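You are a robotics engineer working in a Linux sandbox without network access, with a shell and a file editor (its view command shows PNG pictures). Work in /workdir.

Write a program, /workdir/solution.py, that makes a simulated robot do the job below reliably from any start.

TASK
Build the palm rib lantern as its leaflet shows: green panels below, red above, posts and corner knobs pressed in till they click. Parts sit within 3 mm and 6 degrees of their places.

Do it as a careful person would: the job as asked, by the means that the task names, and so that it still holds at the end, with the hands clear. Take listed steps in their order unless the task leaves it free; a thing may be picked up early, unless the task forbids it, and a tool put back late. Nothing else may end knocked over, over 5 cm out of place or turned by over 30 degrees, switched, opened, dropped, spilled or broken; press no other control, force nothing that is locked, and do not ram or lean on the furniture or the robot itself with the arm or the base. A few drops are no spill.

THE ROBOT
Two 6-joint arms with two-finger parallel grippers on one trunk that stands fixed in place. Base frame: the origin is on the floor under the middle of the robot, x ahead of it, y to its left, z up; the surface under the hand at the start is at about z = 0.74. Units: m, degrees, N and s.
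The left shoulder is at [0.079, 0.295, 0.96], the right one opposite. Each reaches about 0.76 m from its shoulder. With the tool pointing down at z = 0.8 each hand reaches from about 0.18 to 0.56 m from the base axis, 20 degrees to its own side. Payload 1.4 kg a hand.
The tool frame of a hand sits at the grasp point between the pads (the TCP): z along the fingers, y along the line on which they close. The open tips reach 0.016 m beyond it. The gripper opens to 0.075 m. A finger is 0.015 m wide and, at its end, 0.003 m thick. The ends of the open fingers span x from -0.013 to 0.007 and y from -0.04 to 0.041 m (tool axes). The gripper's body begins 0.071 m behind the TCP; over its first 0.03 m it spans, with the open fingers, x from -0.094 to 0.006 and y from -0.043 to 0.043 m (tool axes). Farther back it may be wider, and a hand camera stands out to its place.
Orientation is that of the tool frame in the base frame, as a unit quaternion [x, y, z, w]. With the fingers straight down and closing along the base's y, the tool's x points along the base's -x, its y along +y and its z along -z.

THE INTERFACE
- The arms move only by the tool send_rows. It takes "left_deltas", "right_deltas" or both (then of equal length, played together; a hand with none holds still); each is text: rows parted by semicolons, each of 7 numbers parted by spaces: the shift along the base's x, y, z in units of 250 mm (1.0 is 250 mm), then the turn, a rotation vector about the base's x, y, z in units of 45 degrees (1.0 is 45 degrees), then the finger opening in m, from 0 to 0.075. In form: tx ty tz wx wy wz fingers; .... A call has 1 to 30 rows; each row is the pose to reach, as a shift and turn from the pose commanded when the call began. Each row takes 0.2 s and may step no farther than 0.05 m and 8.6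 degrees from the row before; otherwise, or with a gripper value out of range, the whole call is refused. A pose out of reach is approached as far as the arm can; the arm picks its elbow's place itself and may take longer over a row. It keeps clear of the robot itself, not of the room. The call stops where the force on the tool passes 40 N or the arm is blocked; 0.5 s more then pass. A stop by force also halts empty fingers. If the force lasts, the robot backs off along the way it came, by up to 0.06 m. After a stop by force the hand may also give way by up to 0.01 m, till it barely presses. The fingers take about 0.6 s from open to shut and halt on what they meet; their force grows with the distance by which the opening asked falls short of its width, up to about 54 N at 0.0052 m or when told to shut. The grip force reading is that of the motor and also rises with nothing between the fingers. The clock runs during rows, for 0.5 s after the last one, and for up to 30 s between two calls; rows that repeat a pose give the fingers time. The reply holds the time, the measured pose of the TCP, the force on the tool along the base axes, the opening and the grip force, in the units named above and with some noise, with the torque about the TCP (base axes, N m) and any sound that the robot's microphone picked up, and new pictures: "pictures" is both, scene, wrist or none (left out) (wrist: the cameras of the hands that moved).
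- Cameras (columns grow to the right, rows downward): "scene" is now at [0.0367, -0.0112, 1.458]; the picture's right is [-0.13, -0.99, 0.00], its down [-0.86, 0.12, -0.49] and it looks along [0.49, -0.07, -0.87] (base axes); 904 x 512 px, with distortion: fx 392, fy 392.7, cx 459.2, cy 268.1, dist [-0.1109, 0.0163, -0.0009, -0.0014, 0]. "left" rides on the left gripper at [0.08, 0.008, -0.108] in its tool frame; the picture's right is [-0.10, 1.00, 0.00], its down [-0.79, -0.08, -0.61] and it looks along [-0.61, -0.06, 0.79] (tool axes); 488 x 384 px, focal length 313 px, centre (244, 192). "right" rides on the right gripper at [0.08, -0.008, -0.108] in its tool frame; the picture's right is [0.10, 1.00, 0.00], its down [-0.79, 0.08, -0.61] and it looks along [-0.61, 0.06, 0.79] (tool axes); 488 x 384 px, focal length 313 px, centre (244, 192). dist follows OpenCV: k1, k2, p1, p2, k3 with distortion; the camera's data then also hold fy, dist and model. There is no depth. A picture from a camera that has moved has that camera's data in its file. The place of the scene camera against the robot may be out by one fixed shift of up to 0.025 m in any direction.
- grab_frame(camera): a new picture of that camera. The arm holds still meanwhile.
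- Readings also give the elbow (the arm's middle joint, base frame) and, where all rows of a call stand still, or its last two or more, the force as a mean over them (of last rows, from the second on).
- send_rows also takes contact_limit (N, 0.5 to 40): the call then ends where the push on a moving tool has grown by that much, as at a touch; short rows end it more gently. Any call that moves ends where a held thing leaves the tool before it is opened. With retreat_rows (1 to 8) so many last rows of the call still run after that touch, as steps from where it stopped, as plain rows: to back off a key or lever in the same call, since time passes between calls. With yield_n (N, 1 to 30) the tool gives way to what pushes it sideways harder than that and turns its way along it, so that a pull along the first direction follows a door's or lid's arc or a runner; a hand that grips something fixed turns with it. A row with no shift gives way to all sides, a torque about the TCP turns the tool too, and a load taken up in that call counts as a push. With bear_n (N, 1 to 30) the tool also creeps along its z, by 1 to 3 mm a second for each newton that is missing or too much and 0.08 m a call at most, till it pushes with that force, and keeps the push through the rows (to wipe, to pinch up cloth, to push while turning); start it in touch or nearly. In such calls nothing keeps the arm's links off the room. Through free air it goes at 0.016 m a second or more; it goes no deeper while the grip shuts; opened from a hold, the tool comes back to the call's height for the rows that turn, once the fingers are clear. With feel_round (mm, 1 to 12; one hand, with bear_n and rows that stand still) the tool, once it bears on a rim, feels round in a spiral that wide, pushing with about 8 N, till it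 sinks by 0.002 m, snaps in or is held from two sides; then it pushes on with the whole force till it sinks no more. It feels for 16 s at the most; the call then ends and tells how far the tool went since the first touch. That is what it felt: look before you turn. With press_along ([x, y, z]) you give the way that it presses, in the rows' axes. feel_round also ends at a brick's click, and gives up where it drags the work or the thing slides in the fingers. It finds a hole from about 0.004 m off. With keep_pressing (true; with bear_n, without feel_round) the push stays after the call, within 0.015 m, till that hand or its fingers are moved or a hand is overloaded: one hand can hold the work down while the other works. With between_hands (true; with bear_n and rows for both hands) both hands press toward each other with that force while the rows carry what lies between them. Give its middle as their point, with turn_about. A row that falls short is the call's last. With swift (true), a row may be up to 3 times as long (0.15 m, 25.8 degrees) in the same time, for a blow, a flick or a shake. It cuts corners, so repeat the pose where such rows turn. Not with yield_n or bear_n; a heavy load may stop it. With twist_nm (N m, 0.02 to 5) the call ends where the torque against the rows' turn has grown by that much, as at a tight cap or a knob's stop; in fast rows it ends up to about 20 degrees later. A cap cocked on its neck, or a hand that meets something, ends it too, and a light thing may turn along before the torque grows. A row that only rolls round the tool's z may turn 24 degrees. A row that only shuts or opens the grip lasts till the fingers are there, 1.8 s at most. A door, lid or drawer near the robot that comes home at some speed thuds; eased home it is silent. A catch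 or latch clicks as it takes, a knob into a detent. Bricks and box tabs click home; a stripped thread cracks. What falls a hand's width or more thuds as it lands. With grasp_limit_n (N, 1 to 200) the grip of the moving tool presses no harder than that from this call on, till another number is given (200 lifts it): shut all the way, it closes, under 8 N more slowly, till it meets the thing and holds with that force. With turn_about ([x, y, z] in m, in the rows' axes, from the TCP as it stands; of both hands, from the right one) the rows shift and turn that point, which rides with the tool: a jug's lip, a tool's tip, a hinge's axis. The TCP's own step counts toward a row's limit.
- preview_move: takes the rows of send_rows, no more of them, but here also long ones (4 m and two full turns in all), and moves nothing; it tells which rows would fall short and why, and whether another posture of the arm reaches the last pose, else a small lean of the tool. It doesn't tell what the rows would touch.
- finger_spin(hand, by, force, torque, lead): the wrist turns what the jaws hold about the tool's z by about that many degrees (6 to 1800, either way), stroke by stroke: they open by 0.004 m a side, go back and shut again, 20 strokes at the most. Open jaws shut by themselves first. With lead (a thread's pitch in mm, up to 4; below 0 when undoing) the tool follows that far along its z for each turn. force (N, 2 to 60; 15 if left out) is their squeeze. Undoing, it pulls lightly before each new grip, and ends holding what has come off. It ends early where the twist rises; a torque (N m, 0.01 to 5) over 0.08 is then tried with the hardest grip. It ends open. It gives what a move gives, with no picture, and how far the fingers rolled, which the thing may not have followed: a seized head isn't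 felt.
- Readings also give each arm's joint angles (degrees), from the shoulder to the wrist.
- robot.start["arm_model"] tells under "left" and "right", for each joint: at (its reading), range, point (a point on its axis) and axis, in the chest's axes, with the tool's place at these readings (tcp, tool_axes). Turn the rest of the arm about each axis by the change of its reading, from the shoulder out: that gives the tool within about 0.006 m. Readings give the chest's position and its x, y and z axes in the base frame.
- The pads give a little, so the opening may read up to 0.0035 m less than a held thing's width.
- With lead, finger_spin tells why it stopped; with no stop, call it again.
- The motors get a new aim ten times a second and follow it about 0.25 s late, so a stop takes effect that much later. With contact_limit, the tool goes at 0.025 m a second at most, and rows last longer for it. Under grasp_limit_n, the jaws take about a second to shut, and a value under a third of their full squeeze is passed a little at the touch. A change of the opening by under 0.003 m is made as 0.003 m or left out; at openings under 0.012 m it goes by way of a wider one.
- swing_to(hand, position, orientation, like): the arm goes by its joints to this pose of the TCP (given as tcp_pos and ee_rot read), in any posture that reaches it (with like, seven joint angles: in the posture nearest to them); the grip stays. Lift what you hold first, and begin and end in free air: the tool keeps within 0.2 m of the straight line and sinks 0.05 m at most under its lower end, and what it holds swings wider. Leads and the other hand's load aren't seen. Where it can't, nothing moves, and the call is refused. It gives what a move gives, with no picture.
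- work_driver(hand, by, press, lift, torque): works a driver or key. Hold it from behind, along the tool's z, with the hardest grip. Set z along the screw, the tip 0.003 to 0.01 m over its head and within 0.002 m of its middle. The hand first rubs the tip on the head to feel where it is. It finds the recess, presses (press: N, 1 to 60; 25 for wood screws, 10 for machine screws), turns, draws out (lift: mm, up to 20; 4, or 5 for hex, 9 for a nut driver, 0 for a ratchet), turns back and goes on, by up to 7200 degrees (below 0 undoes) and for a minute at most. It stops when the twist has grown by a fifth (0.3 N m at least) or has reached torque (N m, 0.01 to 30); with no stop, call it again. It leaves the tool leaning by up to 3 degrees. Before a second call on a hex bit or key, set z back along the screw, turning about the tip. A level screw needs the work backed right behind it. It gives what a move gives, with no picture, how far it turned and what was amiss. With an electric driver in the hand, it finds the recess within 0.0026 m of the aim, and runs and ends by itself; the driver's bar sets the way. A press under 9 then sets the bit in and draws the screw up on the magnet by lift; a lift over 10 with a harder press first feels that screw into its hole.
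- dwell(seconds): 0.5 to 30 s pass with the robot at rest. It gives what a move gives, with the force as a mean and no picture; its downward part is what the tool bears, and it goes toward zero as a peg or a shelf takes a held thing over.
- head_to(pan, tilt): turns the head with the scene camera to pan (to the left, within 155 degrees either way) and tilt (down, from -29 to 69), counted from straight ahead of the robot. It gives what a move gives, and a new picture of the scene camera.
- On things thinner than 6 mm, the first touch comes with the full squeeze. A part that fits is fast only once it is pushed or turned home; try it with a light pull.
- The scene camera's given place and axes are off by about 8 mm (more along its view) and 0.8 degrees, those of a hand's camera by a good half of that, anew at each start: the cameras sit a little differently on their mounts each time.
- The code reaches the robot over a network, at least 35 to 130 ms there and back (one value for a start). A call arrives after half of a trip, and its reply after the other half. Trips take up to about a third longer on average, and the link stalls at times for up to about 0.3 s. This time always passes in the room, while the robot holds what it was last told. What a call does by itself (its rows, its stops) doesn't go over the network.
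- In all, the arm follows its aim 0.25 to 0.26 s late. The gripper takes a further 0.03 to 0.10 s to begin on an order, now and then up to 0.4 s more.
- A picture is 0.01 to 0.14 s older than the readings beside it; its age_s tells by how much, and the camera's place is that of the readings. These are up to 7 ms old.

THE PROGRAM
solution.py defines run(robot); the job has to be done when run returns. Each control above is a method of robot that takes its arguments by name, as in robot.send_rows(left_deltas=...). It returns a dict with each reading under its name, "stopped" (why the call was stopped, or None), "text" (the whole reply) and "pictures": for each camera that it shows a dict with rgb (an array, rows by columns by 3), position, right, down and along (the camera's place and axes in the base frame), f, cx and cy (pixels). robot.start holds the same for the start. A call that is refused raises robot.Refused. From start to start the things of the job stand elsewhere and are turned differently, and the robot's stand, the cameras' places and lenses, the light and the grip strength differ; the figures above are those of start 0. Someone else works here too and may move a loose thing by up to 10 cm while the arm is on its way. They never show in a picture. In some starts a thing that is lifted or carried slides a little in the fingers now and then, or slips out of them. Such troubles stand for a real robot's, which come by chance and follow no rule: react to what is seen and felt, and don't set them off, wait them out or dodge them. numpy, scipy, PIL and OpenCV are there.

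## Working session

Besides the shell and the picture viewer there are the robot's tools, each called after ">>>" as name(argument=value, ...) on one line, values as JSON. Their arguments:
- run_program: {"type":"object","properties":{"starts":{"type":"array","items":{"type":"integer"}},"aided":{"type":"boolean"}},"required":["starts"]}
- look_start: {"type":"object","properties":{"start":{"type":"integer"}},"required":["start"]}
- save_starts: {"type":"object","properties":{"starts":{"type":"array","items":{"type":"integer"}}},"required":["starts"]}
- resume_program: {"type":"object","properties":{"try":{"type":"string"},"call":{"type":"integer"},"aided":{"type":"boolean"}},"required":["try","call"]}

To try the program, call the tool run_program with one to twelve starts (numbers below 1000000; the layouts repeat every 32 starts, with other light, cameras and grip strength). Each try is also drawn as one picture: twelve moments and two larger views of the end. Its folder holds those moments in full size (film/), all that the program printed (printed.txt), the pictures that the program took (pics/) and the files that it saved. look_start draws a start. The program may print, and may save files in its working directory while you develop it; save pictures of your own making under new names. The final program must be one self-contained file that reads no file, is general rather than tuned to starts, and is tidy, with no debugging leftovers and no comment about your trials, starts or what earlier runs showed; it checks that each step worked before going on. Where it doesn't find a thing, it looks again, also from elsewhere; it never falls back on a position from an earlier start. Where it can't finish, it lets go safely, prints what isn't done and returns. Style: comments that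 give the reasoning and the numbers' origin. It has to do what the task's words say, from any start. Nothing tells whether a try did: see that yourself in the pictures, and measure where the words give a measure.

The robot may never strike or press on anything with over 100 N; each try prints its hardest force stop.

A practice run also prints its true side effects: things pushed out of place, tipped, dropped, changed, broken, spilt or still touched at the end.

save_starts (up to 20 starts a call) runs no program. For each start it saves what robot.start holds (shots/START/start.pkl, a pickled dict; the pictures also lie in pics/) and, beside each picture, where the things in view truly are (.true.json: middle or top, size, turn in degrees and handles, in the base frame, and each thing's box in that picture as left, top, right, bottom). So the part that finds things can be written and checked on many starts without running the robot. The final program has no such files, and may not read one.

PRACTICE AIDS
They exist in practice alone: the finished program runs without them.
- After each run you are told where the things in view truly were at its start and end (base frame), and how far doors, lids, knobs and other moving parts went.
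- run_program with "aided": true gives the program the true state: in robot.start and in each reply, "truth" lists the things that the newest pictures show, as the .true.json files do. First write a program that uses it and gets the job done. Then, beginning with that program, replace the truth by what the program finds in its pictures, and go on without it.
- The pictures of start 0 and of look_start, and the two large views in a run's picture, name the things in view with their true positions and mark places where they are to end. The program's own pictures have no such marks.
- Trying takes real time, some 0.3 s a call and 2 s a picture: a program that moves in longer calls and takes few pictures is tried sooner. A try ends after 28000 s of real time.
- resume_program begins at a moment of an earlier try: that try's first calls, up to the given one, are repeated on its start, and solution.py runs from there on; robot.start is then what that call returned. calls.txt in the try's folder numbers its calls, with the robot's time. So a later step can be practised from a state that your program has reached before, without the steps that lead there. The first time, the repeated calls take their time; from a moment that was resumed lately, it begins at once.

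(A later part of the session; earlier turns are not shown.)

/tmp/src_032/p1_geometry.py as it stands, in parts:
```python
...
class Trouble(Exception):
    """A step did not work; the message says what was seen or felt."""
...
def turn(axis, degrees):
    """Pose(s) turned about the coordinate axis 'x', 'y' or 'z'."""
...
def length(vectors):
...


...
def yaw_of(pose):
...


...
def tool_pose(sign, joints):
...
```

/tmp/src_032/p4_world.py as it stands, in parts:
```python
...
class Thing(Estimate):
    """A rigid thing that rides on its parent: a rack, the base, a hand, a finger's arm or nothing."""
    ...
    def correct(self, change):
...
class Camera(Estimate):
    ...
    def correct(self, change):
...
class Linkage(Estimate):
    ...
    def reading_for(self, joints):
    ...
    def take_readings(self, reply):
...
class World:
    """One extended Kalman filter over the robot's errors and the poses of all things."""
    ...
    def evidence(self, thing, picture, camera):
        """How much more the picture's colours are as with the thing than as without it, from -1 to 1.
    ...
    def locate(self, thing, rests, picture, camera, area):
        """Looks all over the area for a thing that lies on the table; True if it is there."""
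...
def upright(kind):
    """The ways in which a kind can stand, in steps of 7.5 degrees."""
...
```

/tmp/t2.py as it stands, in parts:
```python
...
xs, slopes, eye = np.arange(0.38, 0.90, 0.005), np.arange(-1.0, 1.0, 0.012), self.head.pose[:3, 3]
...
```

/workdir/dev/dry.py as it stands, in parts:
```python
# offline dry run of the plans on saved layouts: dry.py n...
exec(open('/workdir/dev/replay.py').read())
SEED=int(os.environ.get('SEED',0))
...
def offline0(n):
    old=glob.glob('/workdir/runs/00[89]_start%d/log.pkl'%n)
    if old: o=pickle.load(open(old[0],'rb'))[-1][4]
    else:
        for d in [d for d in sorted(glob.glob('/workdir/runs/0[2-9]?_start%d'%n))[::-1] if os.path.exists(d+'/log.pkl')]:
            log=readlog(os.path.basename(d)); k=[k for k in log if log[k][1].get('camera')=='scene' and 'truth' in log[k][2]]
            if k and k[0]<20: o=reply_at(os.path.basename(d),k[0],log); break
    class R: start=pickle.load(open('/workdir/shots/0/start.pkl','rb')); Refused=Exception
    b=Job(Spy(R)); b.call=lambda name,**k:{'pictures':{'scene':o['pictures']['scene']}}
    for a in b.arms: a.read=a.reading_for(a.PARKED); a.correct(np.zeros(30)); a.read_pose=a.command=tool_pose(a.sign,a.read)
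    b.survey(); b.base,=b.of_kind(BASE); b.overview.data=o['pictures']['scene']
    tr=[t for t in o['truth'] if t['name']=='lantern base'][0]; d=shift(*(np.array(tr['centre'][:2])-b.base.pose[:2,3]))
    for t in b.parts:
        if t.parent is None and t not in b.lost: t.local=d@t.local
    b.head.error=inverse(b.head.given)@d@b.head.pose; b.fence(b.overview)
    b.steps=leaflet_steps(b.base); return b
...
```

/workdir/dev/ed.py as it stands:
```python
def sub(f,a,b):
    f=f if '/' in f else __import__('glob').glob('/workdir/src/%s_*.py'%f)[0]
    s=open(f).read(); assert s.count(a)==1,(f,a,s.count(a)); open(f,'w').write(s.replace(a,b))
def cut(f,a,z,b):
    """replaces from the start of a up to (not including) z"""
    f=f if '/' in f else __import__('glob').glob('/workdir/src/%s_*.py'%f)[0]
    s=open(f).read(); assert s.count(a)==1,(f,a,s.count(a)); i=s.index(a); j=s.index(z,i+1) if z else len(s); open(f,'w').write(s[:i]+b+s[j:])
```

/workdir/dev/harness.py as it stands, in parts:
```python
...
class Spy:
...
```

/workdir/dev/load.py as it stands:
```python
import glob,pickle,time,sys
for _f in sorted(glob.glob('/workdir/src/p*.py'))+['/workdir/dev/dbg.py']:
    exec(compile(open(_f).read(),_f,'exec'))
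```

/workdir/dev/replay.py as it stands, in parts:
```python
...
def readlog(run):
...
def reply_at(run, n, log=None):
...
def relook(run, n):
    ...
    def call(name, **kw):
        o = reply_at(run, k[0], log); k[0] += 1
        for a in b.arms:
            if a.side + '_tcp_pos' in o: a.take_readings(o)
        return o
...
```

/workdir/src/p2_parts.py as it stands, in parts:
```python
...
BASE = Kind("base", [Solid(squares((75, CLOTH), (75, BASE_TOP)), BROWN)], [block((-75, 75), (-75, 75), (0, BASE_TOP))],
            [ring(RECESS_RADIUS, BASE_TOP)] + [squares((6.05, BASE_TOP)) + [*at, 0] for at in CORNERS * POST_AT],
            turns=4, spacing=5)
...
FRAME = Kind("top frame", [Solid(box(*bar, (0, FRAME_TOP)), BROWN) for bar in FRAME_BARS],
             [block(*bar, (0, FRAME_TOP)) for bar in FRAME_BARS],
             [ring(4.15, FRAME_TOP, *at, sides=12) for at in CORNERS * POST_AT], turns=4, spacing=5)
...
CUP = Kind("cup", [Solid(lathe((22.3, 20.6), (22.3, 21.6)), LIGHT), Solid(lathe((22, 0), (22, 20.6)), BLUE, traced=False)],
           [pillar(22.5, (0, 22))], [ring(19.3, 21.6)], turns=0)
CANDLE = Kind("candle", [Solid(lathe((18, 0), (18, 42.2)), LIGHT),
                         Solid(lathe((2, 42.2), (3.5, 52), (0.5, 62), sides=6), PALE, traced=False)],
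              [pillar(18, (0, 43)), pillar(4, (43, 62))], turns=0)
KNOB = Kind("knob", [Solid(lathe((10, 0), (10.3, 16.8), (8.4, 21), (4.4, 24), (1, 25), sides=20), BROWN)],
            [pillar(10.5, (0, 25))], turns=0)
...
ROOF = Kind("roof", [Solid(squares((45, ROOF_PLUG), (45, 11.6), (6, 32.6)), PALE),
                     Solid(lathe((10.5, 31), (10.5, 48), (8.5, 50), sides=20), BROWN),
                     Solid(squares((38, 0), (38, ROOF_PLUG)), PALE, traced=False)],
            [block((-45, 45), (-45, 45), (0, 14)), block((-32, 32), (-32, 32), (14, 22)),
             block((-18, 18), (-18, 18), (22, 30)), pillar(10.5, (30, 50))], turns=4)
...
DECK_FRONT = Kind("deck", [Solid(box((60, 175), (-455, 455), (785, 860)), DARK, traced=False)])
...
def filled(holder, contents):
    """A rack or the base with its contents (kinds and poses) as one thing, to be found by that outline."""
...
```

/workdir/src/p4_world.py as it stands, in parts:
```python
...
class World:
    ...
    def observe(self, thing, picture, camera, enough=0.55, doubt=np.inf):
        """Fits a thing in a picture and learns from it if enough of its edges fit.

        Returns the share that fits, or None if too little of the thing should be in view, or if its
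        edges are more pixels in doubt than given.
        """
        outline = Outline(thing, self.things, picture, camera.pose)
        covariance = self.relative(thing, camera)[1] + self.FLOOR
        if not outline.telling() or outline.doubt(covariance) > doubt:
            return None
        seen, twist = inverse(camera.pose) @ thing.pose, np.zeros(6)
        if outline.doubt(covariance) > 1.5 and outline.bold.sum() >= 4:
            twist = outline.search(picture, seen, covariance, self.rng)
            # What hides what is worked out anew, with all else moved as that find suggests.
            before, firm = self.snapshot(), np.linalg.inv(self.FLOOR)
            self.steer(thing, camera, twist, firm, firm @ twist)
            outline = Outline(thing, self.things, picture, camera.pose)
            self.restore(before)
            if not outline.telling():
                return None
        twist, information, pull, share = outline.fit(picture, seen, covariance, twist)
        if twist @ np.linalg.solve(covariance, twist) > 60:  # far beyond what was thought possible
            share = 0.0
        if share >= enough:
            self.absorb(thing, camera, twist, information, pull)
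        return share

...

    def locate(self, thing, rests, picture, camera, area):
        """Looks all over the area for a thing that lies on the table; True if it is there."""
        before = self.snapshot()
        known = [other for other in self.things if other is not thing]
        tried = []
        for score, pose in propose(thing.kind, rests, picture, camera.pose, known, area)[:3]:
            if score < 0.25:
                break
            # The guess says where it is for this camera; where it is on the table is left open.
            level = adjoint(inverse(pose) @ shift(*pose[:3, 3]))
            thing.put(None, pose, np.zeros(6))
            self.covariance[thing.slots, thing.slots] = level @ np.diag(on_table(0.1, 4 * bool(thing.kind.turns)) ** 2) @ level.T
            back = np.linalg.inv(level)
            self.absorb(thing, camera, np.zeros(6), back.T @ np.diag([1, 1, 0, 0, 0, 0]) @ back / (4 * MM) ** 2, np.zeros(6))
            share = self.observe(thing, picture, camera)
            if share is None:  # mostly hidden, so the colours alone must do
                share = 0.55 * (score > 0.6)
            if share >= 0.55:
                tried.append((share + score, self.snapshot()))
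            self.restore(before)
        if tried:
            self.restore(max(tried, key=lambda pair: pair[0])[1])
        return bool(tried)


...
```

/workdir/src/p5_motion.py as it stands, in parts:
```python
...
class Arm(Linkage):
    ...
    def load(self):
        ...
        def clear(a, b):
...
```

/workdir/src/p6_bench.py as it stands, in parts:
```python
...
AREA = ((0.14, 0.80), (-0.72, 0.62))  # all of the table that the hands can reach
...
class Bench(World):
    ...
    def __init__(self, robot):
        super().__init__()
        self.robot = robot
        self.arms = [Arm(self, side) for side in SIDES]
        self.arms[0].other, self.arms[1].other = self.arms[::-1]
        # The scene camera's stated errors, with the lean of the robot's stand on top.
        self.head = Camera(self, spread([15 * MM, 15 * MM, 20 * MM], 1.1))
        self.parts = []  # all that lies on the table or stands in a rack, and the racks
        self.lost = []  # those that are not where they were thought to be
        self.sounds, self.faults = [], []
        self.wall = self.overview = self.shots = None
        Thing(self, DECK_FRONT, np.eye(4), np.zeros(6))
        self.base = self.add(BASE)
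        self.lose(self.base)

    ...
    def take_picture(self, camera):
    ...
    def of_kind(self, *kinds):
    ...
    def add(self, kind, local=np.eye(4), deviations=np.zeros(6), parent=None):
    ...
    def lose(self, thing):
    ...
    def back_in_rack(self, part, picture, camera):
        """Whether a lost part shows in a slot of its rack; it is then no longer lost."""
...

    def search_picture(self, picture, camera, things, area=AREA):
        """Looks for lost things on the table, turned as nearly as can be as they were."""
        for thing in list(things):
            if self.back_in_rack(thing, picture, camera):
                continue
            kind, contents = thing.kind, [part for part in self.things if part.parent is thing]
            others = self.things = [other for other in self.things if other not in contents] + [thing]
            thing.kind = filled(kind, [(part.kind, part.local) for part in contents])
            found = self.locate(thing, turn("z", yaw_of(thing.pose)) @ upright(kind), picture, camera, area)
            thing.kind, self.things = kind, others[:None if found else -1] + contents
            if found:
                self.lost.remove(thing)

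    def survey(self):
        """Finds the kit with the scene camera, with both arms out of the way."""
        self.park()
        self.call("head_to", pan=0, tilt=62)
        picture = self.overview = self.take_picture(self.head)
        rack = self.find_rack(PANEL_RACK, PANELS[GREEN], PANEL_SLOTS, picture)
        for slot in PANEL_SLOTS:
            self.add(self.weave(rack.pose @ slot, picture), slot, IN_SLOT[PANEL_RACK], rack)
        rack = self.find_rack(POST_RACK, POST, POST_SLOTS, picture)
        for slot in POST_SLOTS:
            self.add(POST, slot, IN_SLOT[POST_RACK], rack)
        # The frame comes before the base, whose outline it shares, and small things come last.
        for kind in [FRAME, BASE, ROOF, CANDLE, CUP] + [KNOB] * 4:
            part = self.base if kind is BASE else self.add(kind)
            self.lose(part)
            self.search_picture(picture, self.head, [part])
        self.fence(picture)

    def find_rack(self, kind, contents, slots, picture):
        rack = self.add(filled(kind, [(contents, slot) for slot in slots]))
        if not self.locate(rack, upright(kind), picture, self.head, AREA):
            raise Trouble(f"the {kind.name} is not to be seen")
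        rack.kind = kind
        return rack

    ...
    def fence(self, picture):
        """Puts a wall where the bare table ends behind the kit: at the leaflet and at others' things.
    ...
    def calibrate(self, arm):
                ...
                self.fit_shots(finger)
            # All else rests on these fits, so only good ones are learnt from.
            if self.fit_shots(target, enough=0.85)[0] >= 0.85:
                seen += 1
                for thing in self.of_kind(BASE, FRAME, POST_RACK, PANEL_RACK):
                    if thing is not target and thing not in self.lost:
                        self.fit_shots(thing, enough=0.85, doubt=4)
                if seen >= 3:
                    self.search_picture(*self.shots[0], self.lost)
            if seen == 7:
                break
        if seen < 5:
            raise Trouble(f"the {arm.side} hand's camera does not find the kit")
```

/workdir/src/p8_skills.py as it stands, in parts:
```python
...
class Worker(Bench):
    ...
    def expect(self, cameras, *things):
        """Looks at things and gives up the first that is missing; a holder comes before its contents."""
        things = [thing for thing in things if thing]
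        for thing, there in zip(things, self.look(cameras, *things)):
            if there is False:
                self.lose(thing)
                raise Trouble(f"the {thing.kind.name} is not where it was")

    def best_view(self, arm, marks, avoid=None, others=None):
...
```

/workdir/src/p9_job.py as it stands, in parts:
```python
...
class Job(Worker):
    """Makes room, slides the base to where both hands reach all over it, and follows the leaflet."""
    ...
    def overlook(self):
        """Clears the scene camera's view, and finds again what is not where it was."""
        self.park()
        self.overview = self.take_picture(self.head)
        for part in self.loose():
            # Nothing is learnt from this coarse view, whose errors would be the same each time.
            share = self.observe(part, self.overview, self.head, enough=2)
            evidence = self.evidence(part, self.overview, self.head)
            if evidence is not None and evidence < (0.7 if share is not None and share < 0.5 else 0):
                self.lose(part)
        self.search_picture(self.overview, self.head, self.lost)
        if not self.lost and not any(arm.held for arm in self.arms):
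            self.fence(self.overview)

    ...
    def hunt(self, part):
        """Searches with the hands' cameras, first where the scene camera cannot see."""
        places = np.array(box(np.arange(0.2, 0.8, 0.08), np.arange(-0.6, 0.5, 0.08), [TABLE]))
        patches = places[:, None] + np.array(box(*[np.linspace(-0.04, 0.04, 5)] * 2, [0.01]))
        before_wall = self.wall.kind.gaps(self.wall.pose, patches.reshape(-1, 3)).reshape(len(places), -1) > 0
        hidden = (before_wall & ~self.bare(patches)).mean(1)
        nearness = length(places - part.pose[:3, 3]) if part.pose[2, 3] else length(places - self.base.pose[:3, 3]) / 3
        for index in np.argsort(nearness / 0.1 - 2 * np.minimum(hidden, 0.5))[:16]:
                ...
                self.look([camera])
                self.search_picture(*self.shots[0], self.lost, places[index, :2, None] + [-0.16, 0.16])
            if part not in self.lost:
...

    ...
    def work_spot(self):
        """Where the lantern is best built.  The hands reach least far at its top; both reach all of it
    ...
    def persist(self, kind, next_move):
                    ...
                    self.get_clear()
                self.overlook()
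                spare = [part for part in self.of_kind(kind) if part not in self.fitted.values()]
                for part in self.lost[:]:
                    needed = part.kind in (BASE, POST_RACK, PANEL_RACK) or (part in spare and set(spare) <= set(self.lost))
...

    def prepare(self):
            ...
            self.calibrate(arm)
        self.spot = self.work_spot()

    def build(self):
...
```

View /tmp/m.png

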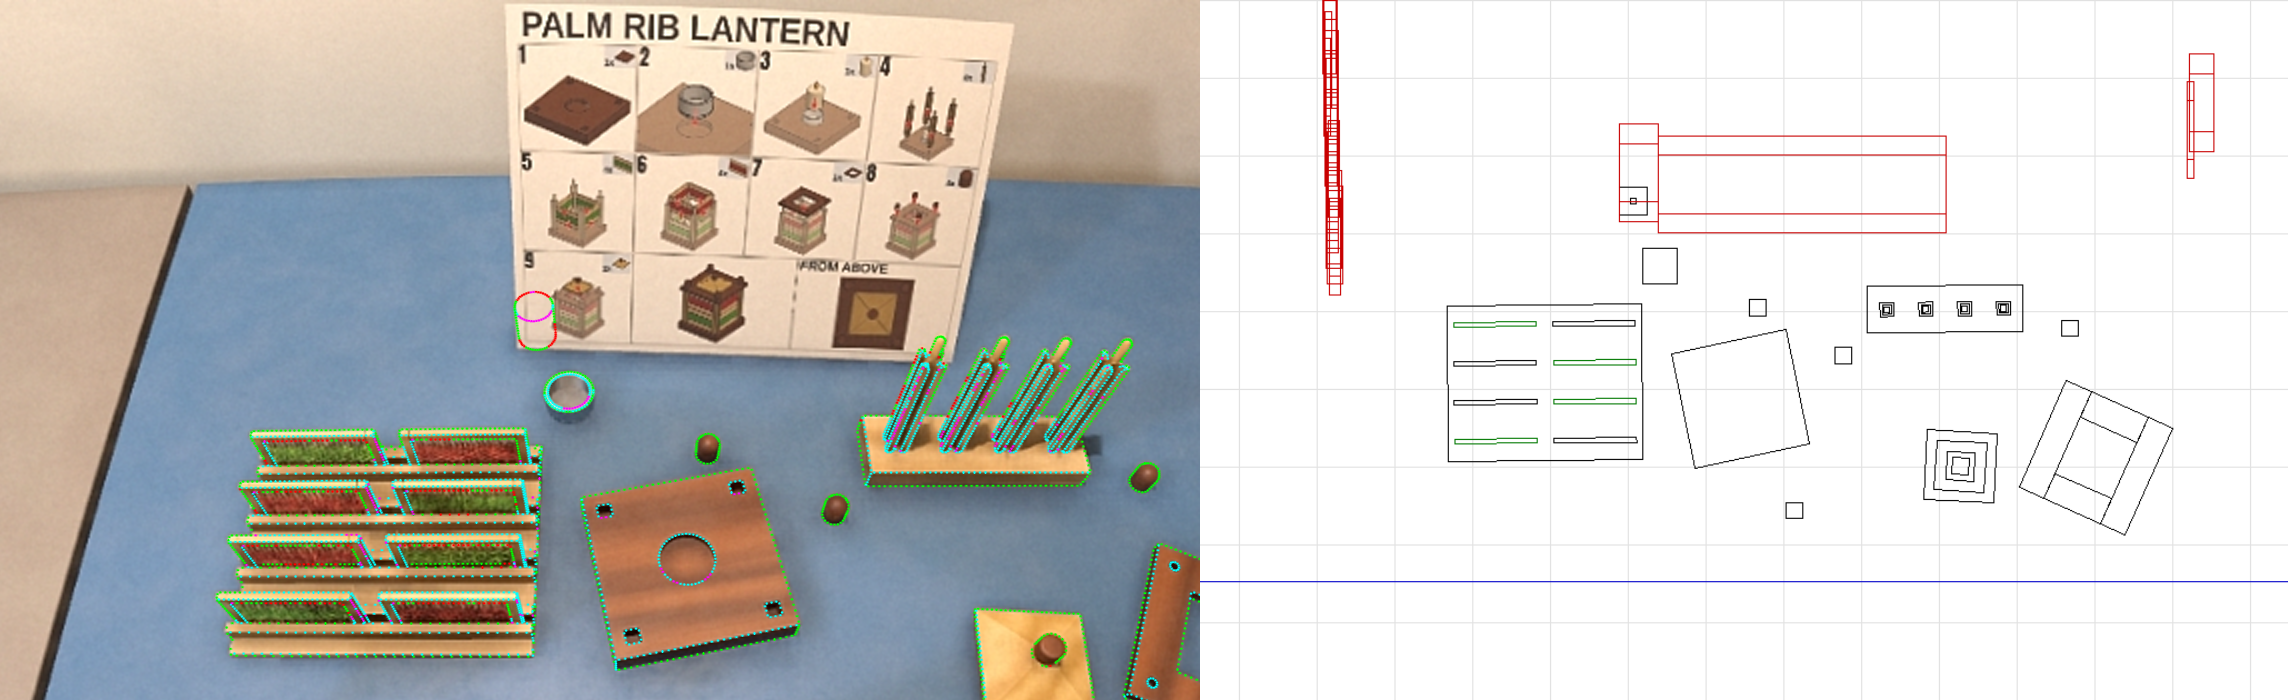

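```bash
cd /workdir; export OMP_NUM_THREADS=1 OPENBLAS_NUM_THREADS=1; cat > /tmp/s1.py <<'E'
__name__='x'
exec(open('/workdir/dev/dry.py').read())
part=int(sys.argv[1]); pics=[]
for d in sorted(glob.glob('/workdir/runs/0[0-3]?_start*')):
    if not os.path.exists(d+'/log.pkl'): continue
    run=os.path.basename(d)
    if run[:3] in('008','009'): pics.append((run,lambda d=d: pickle.load(open(d+'/log.pkl','rb'))[-1][4]))
    elif run[:3] in ('029','030','031','032'):
        log=readlog(run); k=[k for k in log if log[k][1].get('camera')=='scene' and 'truth' in log[k][2]]
        if k and k[0]<20: pics.append((run,lambda run=run,k=k[0]: reply_at(run,k)))
_p=propose; rec=[]
def propose(kind,*a):
    r=_p(kind,*a); rec.append([kind,r[:3],[]]); return r
_o=World.observe
def ob(self,t,*a,**k):
    r=_o(self,t,*a,**k); rec[-1][2].append((r,self.evidence(t,*a[:2]))); return r
World.observe=ob
out=[]
for run,get in pics[part::2]:
    o=get(); rec.clear()
    class R: start=pickle.load(open('/workdir/shots/0/start.pkl','rb')); Refused=Exception
    b=Job(Spy(R)); b.call=lambda name,**k:{'pictures':{'scene':o['pictures']['scene']}}
    for a in b.arms: a.read=a.reading_for(a.PARKED); a.correct(np.zeros(30)); a.read_pose=a.command=tool_pose(a.sign,a.read)
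    b.survey()
    tr=[t for t in o['truth'] if t['name']=='lantern base'][0]; d=np.array(tr['centre'][:2])-b.base.pose[:2,3]
    for kind,cands,shares in rec:
        for (score,pose),(share,ev) in zip(cands,shares):
            e=min([length(np.array(t['centre'][:2])-pose[:2,3]-d) for t in o['truth'] if kind.name.split()[-1] in t['name'].split()[-1]],default=9)
            out.append((run,kind.name,score,share,ev,e,*(pose[:2,3]+d),min([length(t.pose[:2,3]-pose[:2,3]) for t in b.of_kind(kind) if t not in b.lost],default=9)))
    print(run,[t.kind.name for t in b.lost],flush=True)
pickle.dump(out,open('/tmp/s1_%d.pkl'%part,'wb'))
E
python3 /tmp/s1.py 0 > /tmp/o0 2>&1 & python3 /tmp/s1.py 1 > /tmp/o1 2>&1; wait; cat /tmp/o0 /tmp/o1 | grep -v "\[\]"; cat /tmp/o0 /tmp/o1 | wc -l; python3 - <<'E'
import pickle,numpy as np
o=pickle.load(open('/tmp/s1_0.pkl','rb'))+pickle.load(open('/tmp/s1_1.pkl','rb'))
f=lambda v:'None' if v is None else '%.2f'%v
for k in ('candle','cup','roof','knob','base','top frame'):
    r=[x for x in o if x[1]==k]
    t=[x for x in r if x[5]<0.025 or (k=='knob' and x[8]<0.015)]
    print(k,'true',len(t),'weakest:',[(x[0][4:],f(x[2]),f(x[3]),f(x[4]),int(x[6]*1e3),int(x[7]*1e3)) for x in sorted(t,key=lambda x:x[2]+(x[3] or 0.5))[:5]])
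    t=[x for x in r if x not in t]
    print('   other',len(t),'strongest:',[(x[0][4:],f(x[2]),f(x[3]),f(x[4]),int(x[6]*1e3),int(x[7]*1e3)) for x in sorted(t,key=lambda x:-x[2]-(x[3] or 0.5))[:5]])
E
```

```text
008_start10 ['knob']
008_start2 ['knob']
008_start4 ['knob']
030_start18 ['knob']
030_start21 ['knob']
030_start23 ['knob']
030_start25 ['knob']
032_start10 ['knob']
032_start20 ['knob']
032_start4 ['knob']
008_start5 ['knob']
008_start7 ['knob']
008_start9 ['knob']
009_start29 ['roof']
029_start15 ['knob']
029_start2 ['knob']
030_start24 ['knob']
030_start26 ['knob']
032_start26 ['candle', 'knob']
032_start5 ['knob']
44
candle true 41 weakest: [('start12', '0.41', '0.77', '0.93', 222, -46), ('start25', '0.58', '0.95', '0.91', 232, 20), ('start6', '0.61', '0.93', '0.93', 264, -10), ('start6', '0.58', '0.97', '0.94', 264, -10), ('start30', '0.59', '0.97', '0.84', 267, 222)]
   other 91 strongest: [('start23', '0.67', '0.73', '0.92', 271, 34), ('start26', '0.55', '0.74', '0.57', 213, 372), ('start7', '0.57', '0.67', '0.89', 261, 161), ('start14', '0.41', '0.77', '0.83', 191, 78), ('start31', '0.58', '0.58', '0.90', 267, 87)]
cup true 43 weakest: [('start14', '0.40', '0.97', '1.00', 193, 79), ('start14', '0.47', '0.96', '1.00', 195, 78), ('start26', '0.49', '0.94', '0.81', 214, 380), ('start25', '0.60', '0.96', '1.00', 232, 164), ('start7', '0.62', '0.96', '1.00', 261, 161)]
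   other 89 strongest: [('start21', '0.48', '0.71', '0.90', 145, -557), ('start26', '0.45', '0.73', '0.93', 217, 236), ('start9', '0.62', '0.53', '0.89', 668, -240), ('start16', '0.49', '0.53', '0.73', 763, -729), ('start0', '0.48', '0.54', '0.85', 700, 233)]
roof true 76 weakest: [('start5', '0.32', '0.34', '0.45', 300, -50), ('start10', '0.35', '0.34', '0.38', 421, 4), ('start28', '0.37', '0.32', '0.41', 362, 64), ('start3', '0.38', '0.34', '0.41', 374, -59), ('start4', '0.38', '0.35', '0.42', 397, 99)]
   other 45 strongest: [('start15', '0.38', '1.00', '0.92', 344, -215), ('start13', '0.45', '0.39', '0.09', 232, -65), ('start2', '0.38', '0.38', '0.32', 570, -293), ('start2', '0.37', '0.38', '0.31', 569, -292), ('start26', '0.38', '0.32', '0.42', 301, -147)]
knob true 337 weakest: [('start6', '0.26', '0.57', '0.77', 216, 481), ('start6', '0.26', '0.61', '0.77', 216, 481), ('start6', '0.26', '0.61', '0.77', 216, 481), ('start6', '0.28', '0.63', '0.71', 216, 481), ('start6', '0.28', '0.63', '0.69', 216, 481)]
   other 30 strongest: [('start12', '0.36', '0.73', '0.63', 622, -302), ('start15', '0.59', 'None', '0.97', 556, -399), ('start15', '0.59', 'None', '1.00', 556, -399), ('start15', '0.59', 'None', '1.00', 556, -399), ('start23', '0.59', 'None', '0.77', 579, -321)]
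base true 49 weakest: [('start11', '0.39', '0.40', '0.87', 526, 18), ('start10', '0.29', '0.93', '1.00', 481, 160), ('start16', '0.31', '1.00', '1.00', 531, 95), ('start6', '0.42', '0.99', '1.00', 517, -58), ('start0', '0.44', '1.00', '1.00', 537, 94)]
   other 83 strongest: [('start22', '0.43', '1.00', '1.00', 498, 25), ('start20', '0.41', '1.00', '1.00', 489, -36), ('start0', '0.39', '1.00', '1.00', 505, 66), ('start24', '0.39', '1.00', '1.00', 505, 110), ('start19', '0.41', '0.97', '1.00', 388, 181)]
top frame true 53 weakest: [('start3', '0.42', '0.39', '0.28', 361, -212), ('start24', '0.39', '0.44', '0.41', 357, -320), ('start26', '0.44', '0.42', '0.36', 311, -329), ('start0', '0.43', '0.45', '0.25', 436, -374), ('start9', '0.31', '0.98', '0.99', 434, -266)]
   other 79 strongest: [('start21', '0.67', '0.57', '1.00', 521, 134), ('start9', '0.69', '0.55', '1.00', 524, 55), ('start10', '0.65', '0.56', '1.00', 497, 186), ('start11', '0.64', '0.55', '1.00', 507, 9), ('start3', '0.63', '0.54', '1.00', 493, 185)]
```

```bash
cd /workdir; export OMP_NUM_THREADS=1 OPENBLAS_NUM_THREADS=1; cat > /tmp/e8.py <<'E'
exec(open('/workdir/dev/ed.py').read())
sub('p6','''        Thing(self, DECK_FRONT, np.eye(4), np.zeros(6))
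''','')
cut('p6','''        # The frame comes before the base''','''    def find_rack''','''        # The frame comes before the base, whose outline it shares, and small things come last.
        parts = [self.base if kind is BASE else self.add(kind) for kind in [FRAME, BASE, ROOF, CUP, CANDLE] + [KNOB] * 4]
        for part in parts:
            self.lose(part)
        self.search_picture(picture, self.head, parts)
        self.fence(picture)
        Thing(self, DECK_FRONT, np.eye(4), np.zeros(6))  # no sooner: the camera's place was too little known

''')
cut('p6','''    def search_picture(''','''    def survey(''','''    def search_picture(self, picture, camera, things, area=AREA):
        """Looks for lost things on the table, turned as nearly as can be as they were.

        Up to three quarters of a thing's edges can fit on another thing, so clear finds come first.
        """
        for enough, thing in itertools.product((0.85, 0.55), list(things)):
            if thing not in self.lost or self.back_in_rack(thing, picture, camera):
                continue
            kind, contents = thing.kind, [part for part in self.things if part.parent is thing]
            shunned = [place for missed, place in self.empty_places if missed is kind and camera is self.head]
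            others = self.things = [other for other in self.things if other not in contents] + [thing]
            thing.kind = filled(kind, [(part.kind, part.local) for part in contents])
            rests = turn("z", yaw_of(thing.pose)) @ upright(kind)
            found = self.locate(thing, rests, picture, camera, area, enough, shunned)
            thing.kind, self.things = kind, others[:None if found else -1] + contents
            if found:
                self.lost.remove(thing)

''')
sub('p6','''        self.sounds, self.faults = [], []
''','''        self.empty_places = []  # where a close look has shown no thing of a kind, whatever the scene camera says
        self.sounds, self.faults = [], []
''')
sub('p4','''    def locate(self, thing, rests, picture, camera, area):
        """Looks all over the area for a thing that lies on the table; True if it is there."""''','''    def locate(self, thing, rests, picture, camera, area, enough=0.55, shunned=()):
        """Looks all over the area, but for the shunned places, for a thing on the table; True if it is there."""''')
sub('p4','''        tried = []
        for score, pose in propose(thing.kind, rests, picture, camera.pose, known, area)[:3]:
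            if score < 0.25:
                break
''','''        tried = []
        guesses = [(score, pose) for score, pose in propose(thing.kind, rests, picture, camera.pose, known, area)
                   if score > 0.25 and all(length(pose[:3, 3] - place) > 0.015 for place in shunned)]
        for score, pose in guesses[:4]:
''')
sub('p4','''            if share >= 0.55:
                tried''','''            if share >= enough:
                tried''')
sub('p8','''                self.lose(thing)
                raise Trouble(f"the {thing.kind.name} is not where it was")''','''                self.lose(thing)
                self.empty_places.append((thing.kind, thing.pose[:3, 3]))
                raise Trouble(f"the {thing.kind.name} is not where it was")''')
E
python3 /tmp/e8.py; python3 - <<'E'
s=open('/tmp/s1.py').read()
s=s[:s.index("    for kind,cands")]+'''    names={'top frame':'top frame','base':'lantern base','roof':'lantern roof','cup':'candle cup','candle':'battery candle','knob':'corner knob'}
    bad=[]
    for t in b.parts:
        if t.parent is None and t not in b.lost and t.kind.name in names:
            e=min([length(np.array(x['centre'][:2])-t.pose[:2,3]-d) for x in o['truth'] if x['name']==names[t.kind.name]],default=None)
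            if t.kind is not KNOB and (e is None or e>0.02): bad.append((t.kind.name,((t.pose[:2,3]+d)*1e3).round().tolist(),e))
    print(run,'lost',[t.kind.name for t in b.lost],'bad',bad,[((t.pose[:2,3]+d)*1e3).round().astype(int).tolist() for t in b.of_kind(KNOB) if t not in b.lost],flush=True)
'''
s=s.replace('World.observe=ob','').replace('def propose(','def propose_(')
open('/workdir/dev/surv.py','w').write(s)
E
python3 dev/surv.py 0 > /tmp/o0 2>&1 & python3 dev/surv.py 1 > /tmp/o1 2>&1; wait; cat /tmp/o0 /tmp/o1 | sort -t t -k3 -n | sed 's/lost \[\]//; s/bad \[\]//'
```

```text
008_start0   [[451, -250], [322, -147], [258, -145], [656, -143]]
008_start1   [[437, -135], [601, -61], [328, 29], [634, -203]]
008_start2 lost ['knob']  [[676, -29], [422, -76], [516, -112]]
029_start2 lost ['knob']  [[676, -29], [515, -112], [422, -76]]
008_start3   [[549, -28], [626, 37], [356, 64], [334, 111]]
032_start3   [[625, 37], [549, -28], [356, 64], [333, 111]]
008_start4 lost ['knob']  [[424, -74], [480, 36], [308, -36]]
032_start4 lost ['knob']  [[308, -37], [480, 36], [425, -74]]
008_start5   [[536, -457], [607, -366], [610, -12], [188, -247]]
032_start5   [[536, -457], [610, -12], [608, -366], [188, -247]]
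008_start6 lost ['knob']  [[501, -463], [565, -197], [445, 55]]
032_start6 lost ['knob']  [[501, -462], [565, -197], [445, 55]]
008_start7 lost ['knob']  [[513, -452], [529, 98], [551, -60]]
008_start8   [[568, -388], [543, -69], [655, -9], [317, 76]]
032_start8   [[568, -389], [656, -9], [543, -69], [317, 77]]
008_start9 lost ['knob']  [[356, 123], [432, -110], [474, -75]]
008_start10 lost ['knob']  [[672, -3], [283, -108], [339, 170]]
032_start10 lost ['knob']  [[674, -1], [286, -110], [339, 169]]
008_start11 lost ['knob']  [[483, -164], [451, 148], [584, 169]]
029_start12  bad [('candle', [641.0, 93.0], np.float64(0.44536847062338203))] [[478, -468], [443, -177], [504, -67], [244, -114]]
029_start13   [[381, -21], [426, -18], [366, -68], [359, 68]]
009_start14   [[285, -212], [581, -364], [447, -45], [372, -51]]
029_start14 lost ['cup']  [[447, -45], [580, -365], [284, -212], [372, -50]]
029_start15 lost ['knob']  [[353, -268], [449, -190], [571, -141]]
009_start16   [[766, -273], [660, 142], [382, 92], [332, 97]]
032_start16   [[766, -273], [660, 142], [332, 97], [382, 92]]
029_start17   [[530, -15], [585, 14], [470, -280], [463, -120]]
030_start18 lost ['knob']  [[540, -78], [274, -148], [467, -181]]
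030_start19   [[335, -124], [563, 62], [579, 139], [235, -11]]
032_start20 lost ['knob']  [[443, -255], [410, 51], [522, -192]]
030_start21 lost ['knob']  [[442, -66], [450, -300], [444, -194]]
030_start22   [[358, -177], [359, 83], [250, -215], [445, -155]]
030_start23 lost ['knob']  [[648, -349], [444, -124], [400, -127]]
030_start24 lost ['knob']  [[309, -95], [566, -302], [333, -207]]
030_start25   [[524, 89], [452, -180], [545, -348], [213, -49]]
030_start26 lost ['knob']  [[533, 27], [283, 135], [326, -17]]
032_start26 lost ['knob']  [[326, -18], [283, 135], [534, 28]]
032_start27   [[656, -212], [526, -293], [444, -128], [251, 98]]
009_start28   [[564, 30], [504, 44], [526, -18], [340, -138]]
032_start28   [[527, -19], [504, 43], [340, -138], [564, 30]]
009_start29   [[262, 184], [237, 140], [274, -177], [527, -88]]
030_start30   [[506, -245], [454, -84], [281, 163], [599, -122]]
030_start31   [[489, -415], [469, -69], [596, -313], [221, -49]]
032_start31   [[489, -415], [469, -69], [596, -313], [221, -49]]
```

```bash
cd /workdir; export OMP_NUM_THREADS=1 OPENBLAS_NUM_THREADS=1; cat > /tmp/e9.py <<'E'
exec(open('/workdir/dev/ed.py').read())
sub('p6','def search_picture(self, picture, camera, things, area=AREA):','def search_picture(self, picture, camera, area=AREA, clear_only=False):')
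sub('p6','itertools.product((0.85, 0.55), list(things)):','itertools.product([0.85] if clear_only else [0.85, 0.55], self.lost[:]):')
sub('p6','''        parts = [self.base if kind is BASE else self.add(kind) for kind in [FRAME, BASE, ROOF, CUP, CANDLE] + [KNOB] * 4]
        for part in parts:
            self.lose(part)
        self.search_picture(picture, self.head, parts)
''','''        for kind in [ROOF, CUP, CANDLE] + [KNOB] * 4:
            self.lose(self.add(kind))
        self.search_picture(picture, self.head, clear_only=True)
''')
sub('p6','''        # The frame comes before the base, whose outline it shares, and small things come last.
''','''        for kind in [FRAME]:
            self.lose(self.add(kind))
''')
sub('p6','''        for kind in [FRAME]:
            self.lose(self.add(kind))
        for kind in [ROOF, CUP''','''        for kind in [FRAME, ROOF, CUP''')
sub('p6','self.search_picture(*self.shots[0], self.lost)','self.search_picture(*self.shots[0], clear_only=True)')
sub('p9','self.search_picture(self.overview, self.head, self.lost)','self.search_picture(self.overview, self.head)')
sub('p9','self.search_picture(*self.shots[0], self.lost, places','self.search_picture(*self.shots[0], places')
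sub('p9','''        self.spot = self.work_spot()
''','''        self.overlook()
        self.spot = self.work_spot()
''')
E
python3 /tmp/e9.py; cat > dev/surv2.py <<'E'
# search again in the first overlook after calibration
exec(open('/workdir/dev/replay.py').read())
names={'top frame':'top frame','base':'lantern base','roof':'lantern roof','cup':'candle cup','candle':'battery candle','knob':'corner knob'}
for d in sorted(glob.glob('/workdir/runs/029_*')+glob.glob('/workdir/runs/03[012]_*'),key=lambda d:int(d.split('start')[1]))[int(sys.argv[1])::2]:
    run=os.path.basename(d); fs=sorted(glob.glob(d+'/ck_*_step.pkl'))
    if not fs or int(os.path.basename(fs[0])[3:7])>70: continue
    log=readlog(run); n0=int(os.path.basename(fs[0])[3:7]); k=[k for k in log if k>n0 and log[k][1].get('camera')=='scene'][0]
    o=reply_at(run,k,log); b=load(fs[0],Fake); b.empty_places=[]; Thing(b,DECK_FRONT,np.eye(4),np.zeros(6))
    b.base,=b.of_kind(BASE)
    for a in b.arms:
        for m in range(n0,k):
            if a.side+'_tcp_pos' in log[m][2]: a.take_readings(log[m][2])
    b.call=lambda name,**kw:o; p=b.take_picture(b.head)
    for t in b.of_kind(ROOF,CUP,CANDLE,KNOB): b.lose(t)
    b.lost.sort(key=lambda t:[ROOF,CUP,CANDLE,KNOB].index(t.kind)); t0=time.time()
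    b.search_picture(p,b.head)
    tr=[t for t in o['truth'] if t['name']=='lantern base'][0]; dd=np.array(tr['centre'][:2])-b.base.pose[:2,3]; bad=[]
    for t in b.of_kind(ROOF,CUP,CANDLE):
        if t not in b.lost:
            e=min([length(np.array(x['centre'][:2])-t.pose[:2,3]-dd) for x in o['truth'] if x['name']==names[t.kind.name]],default=None)
            if e is None or e>0.012: bad.append((t.kind.name,((t.pose[:2,3]+dd)*1e3).round().tolist(),e))
    print(run,'%.0fs'%(time.time()-t0),'lost',[t.kind.name for t in b.lost],'bad',bad,[((t.pose[:2,3]+dd)*1e3).round().astype(int).tolist() for t in b.of_kind(KNOB) if t not in b.lost],flush=True)
E
(python3 dev/surv.py 0; python3 dev/surv2.py 0 >/tmp/p0 2>&1) > /tmp/o0 2>&1 & python3 dev/surv.py 1 > /tmp/o1 2>&1;  python3 dev/surv2.py 1 >/tmp/p1 2>&1; wait; cat /tmp/o0 /tmp/o1 | sort -t t -k3 -n | sed 's/lost \[\]//; s/bad \[\]//' | grep -E "lost|bad" | sed 's/\[\[.*//' | tr '\n' ' '; echo; cat /tmp/p0 /tmp/p1 | sort -t t -k3 -n | sed 's/lost \[\]//; s/bad \[\]//'
```

```text
008_start0 lost ['knob']   008_start1 lost ['knob']   008_start2 lost ['knob']   029_start2 lost ['knob']   008_start4 lost ['knob']   032_start4 lost ['knob']   008_start5 lost ['knob']   032_start5 lost ['knob']   008_start6 lost ['knob']   032_start6 lost ['knob']   008_start7 lost ['knob']   008_start9 lost ['knob']   008_start10 lost ['knob']   032_start10 lost ['knob']   008_start11 lost ['knob']   029_start12 lost ['candle']   009_start14 lost ['cup', 'candle']   029_start14 lost ['cup', 'candle']   029_start15 lost ['knob']   030_start18 lost ['knob']   032_start20 lost ['knob']   030_start21 lost ['knob']   030_start23 lost ['knob']   030_start24 lost ['knob']   030_start26 lost ['knob']   032_start26 lost ['knob']   009_start29 lost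 ['roof']   030_start30 lost ['knob']   
029_start2 4s lost ['knob']  [[677, -28], [517, -112], [423, -77]]
032_start3 5s   [[553, -27], [628, 39], [335, 108], [358, 62]]
032_start4 5s lost ['knob']  [[307, -34], [479, 37], [423, -73]]
032_start5 4s lost ['knob']  [[553, -453], [620, -360], [609, -6]]
032_start6 6s lost ['knob']  [[500, -462], [565, -197], [446, 55]]
032_start8 5s   [[656, -9], [569, -389], [543, -69], [317, 76]]
032_start10 5s lost ['knob']  [[675, 0], [287, -111], [340, 168]]
029_start12 8s lost ['candle']  [[469, -470], [504, -70], [440, -178], [242, -111]]
029_start13 5s   [[426, -18], [381, -21], [366, -68], [359, 68]]
029_start14 6s   [[289, -213], [449, -45], [587, -362], [374, -51]]
029_start15 5s lost ['knob']  [[350, -268], [570, -143], [448, -190]]
032_start16 4s   [[770, -269], [332, 95], [382, 90], [660, 144]]
029_start17 5s   [[464, -120], [472, -280], [531, -15], [586, 15]]
030_start18 4s lost ['knob']  [[469, -180], [276, -149], [540, -75]]
030_start19 5s   [[332, -124], [563, 60], [578, 136], [233, -10]]
032_start20 5s lost ['knob']  [[522, -192], [443, -255], [410, 51]]
030_start21 4s lost ['knob']  [[438, -192], [439, -64], [443, -299]]
030_start22 5s   [[358, -177], [358, 83], [250, -215], [446, -155]]
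030_start23 4s lost ['knob']  [[645, -350], [399, -127], [442, -123]]
030_start24 4s lost ['knob']  [[338, -209], [573, -302], [312, -98]]
030_start25 5s   [[445, -181], [524, 86], [535, -351], [210, -45]]
030_start26 5s lost ['knob'] bad [('cup', [223.0, 387.0], np.float64(0.01224985048993714))] [[530, 23], [283, 139], [322, -15]]
032_start26 4s lost ['knob']  [[323, -16], [531, 24], [283, 138]]
032_start27 4s   [[527, -292], [657, -211], [445, -127], [252, 98]]
032_start28 4s   [[507, 42], [530, -20], [566, 30], [346, -142]]
030_start30 5s   [[513, -244], [458, -85], [280, 158], [603, -121]]
032_start31 4s  bad [('candle', [276.0, -131.0], np.float64(0.01246666012734966))] [[515, -410], [228, -59], [477, -66], [616, -303]]
```

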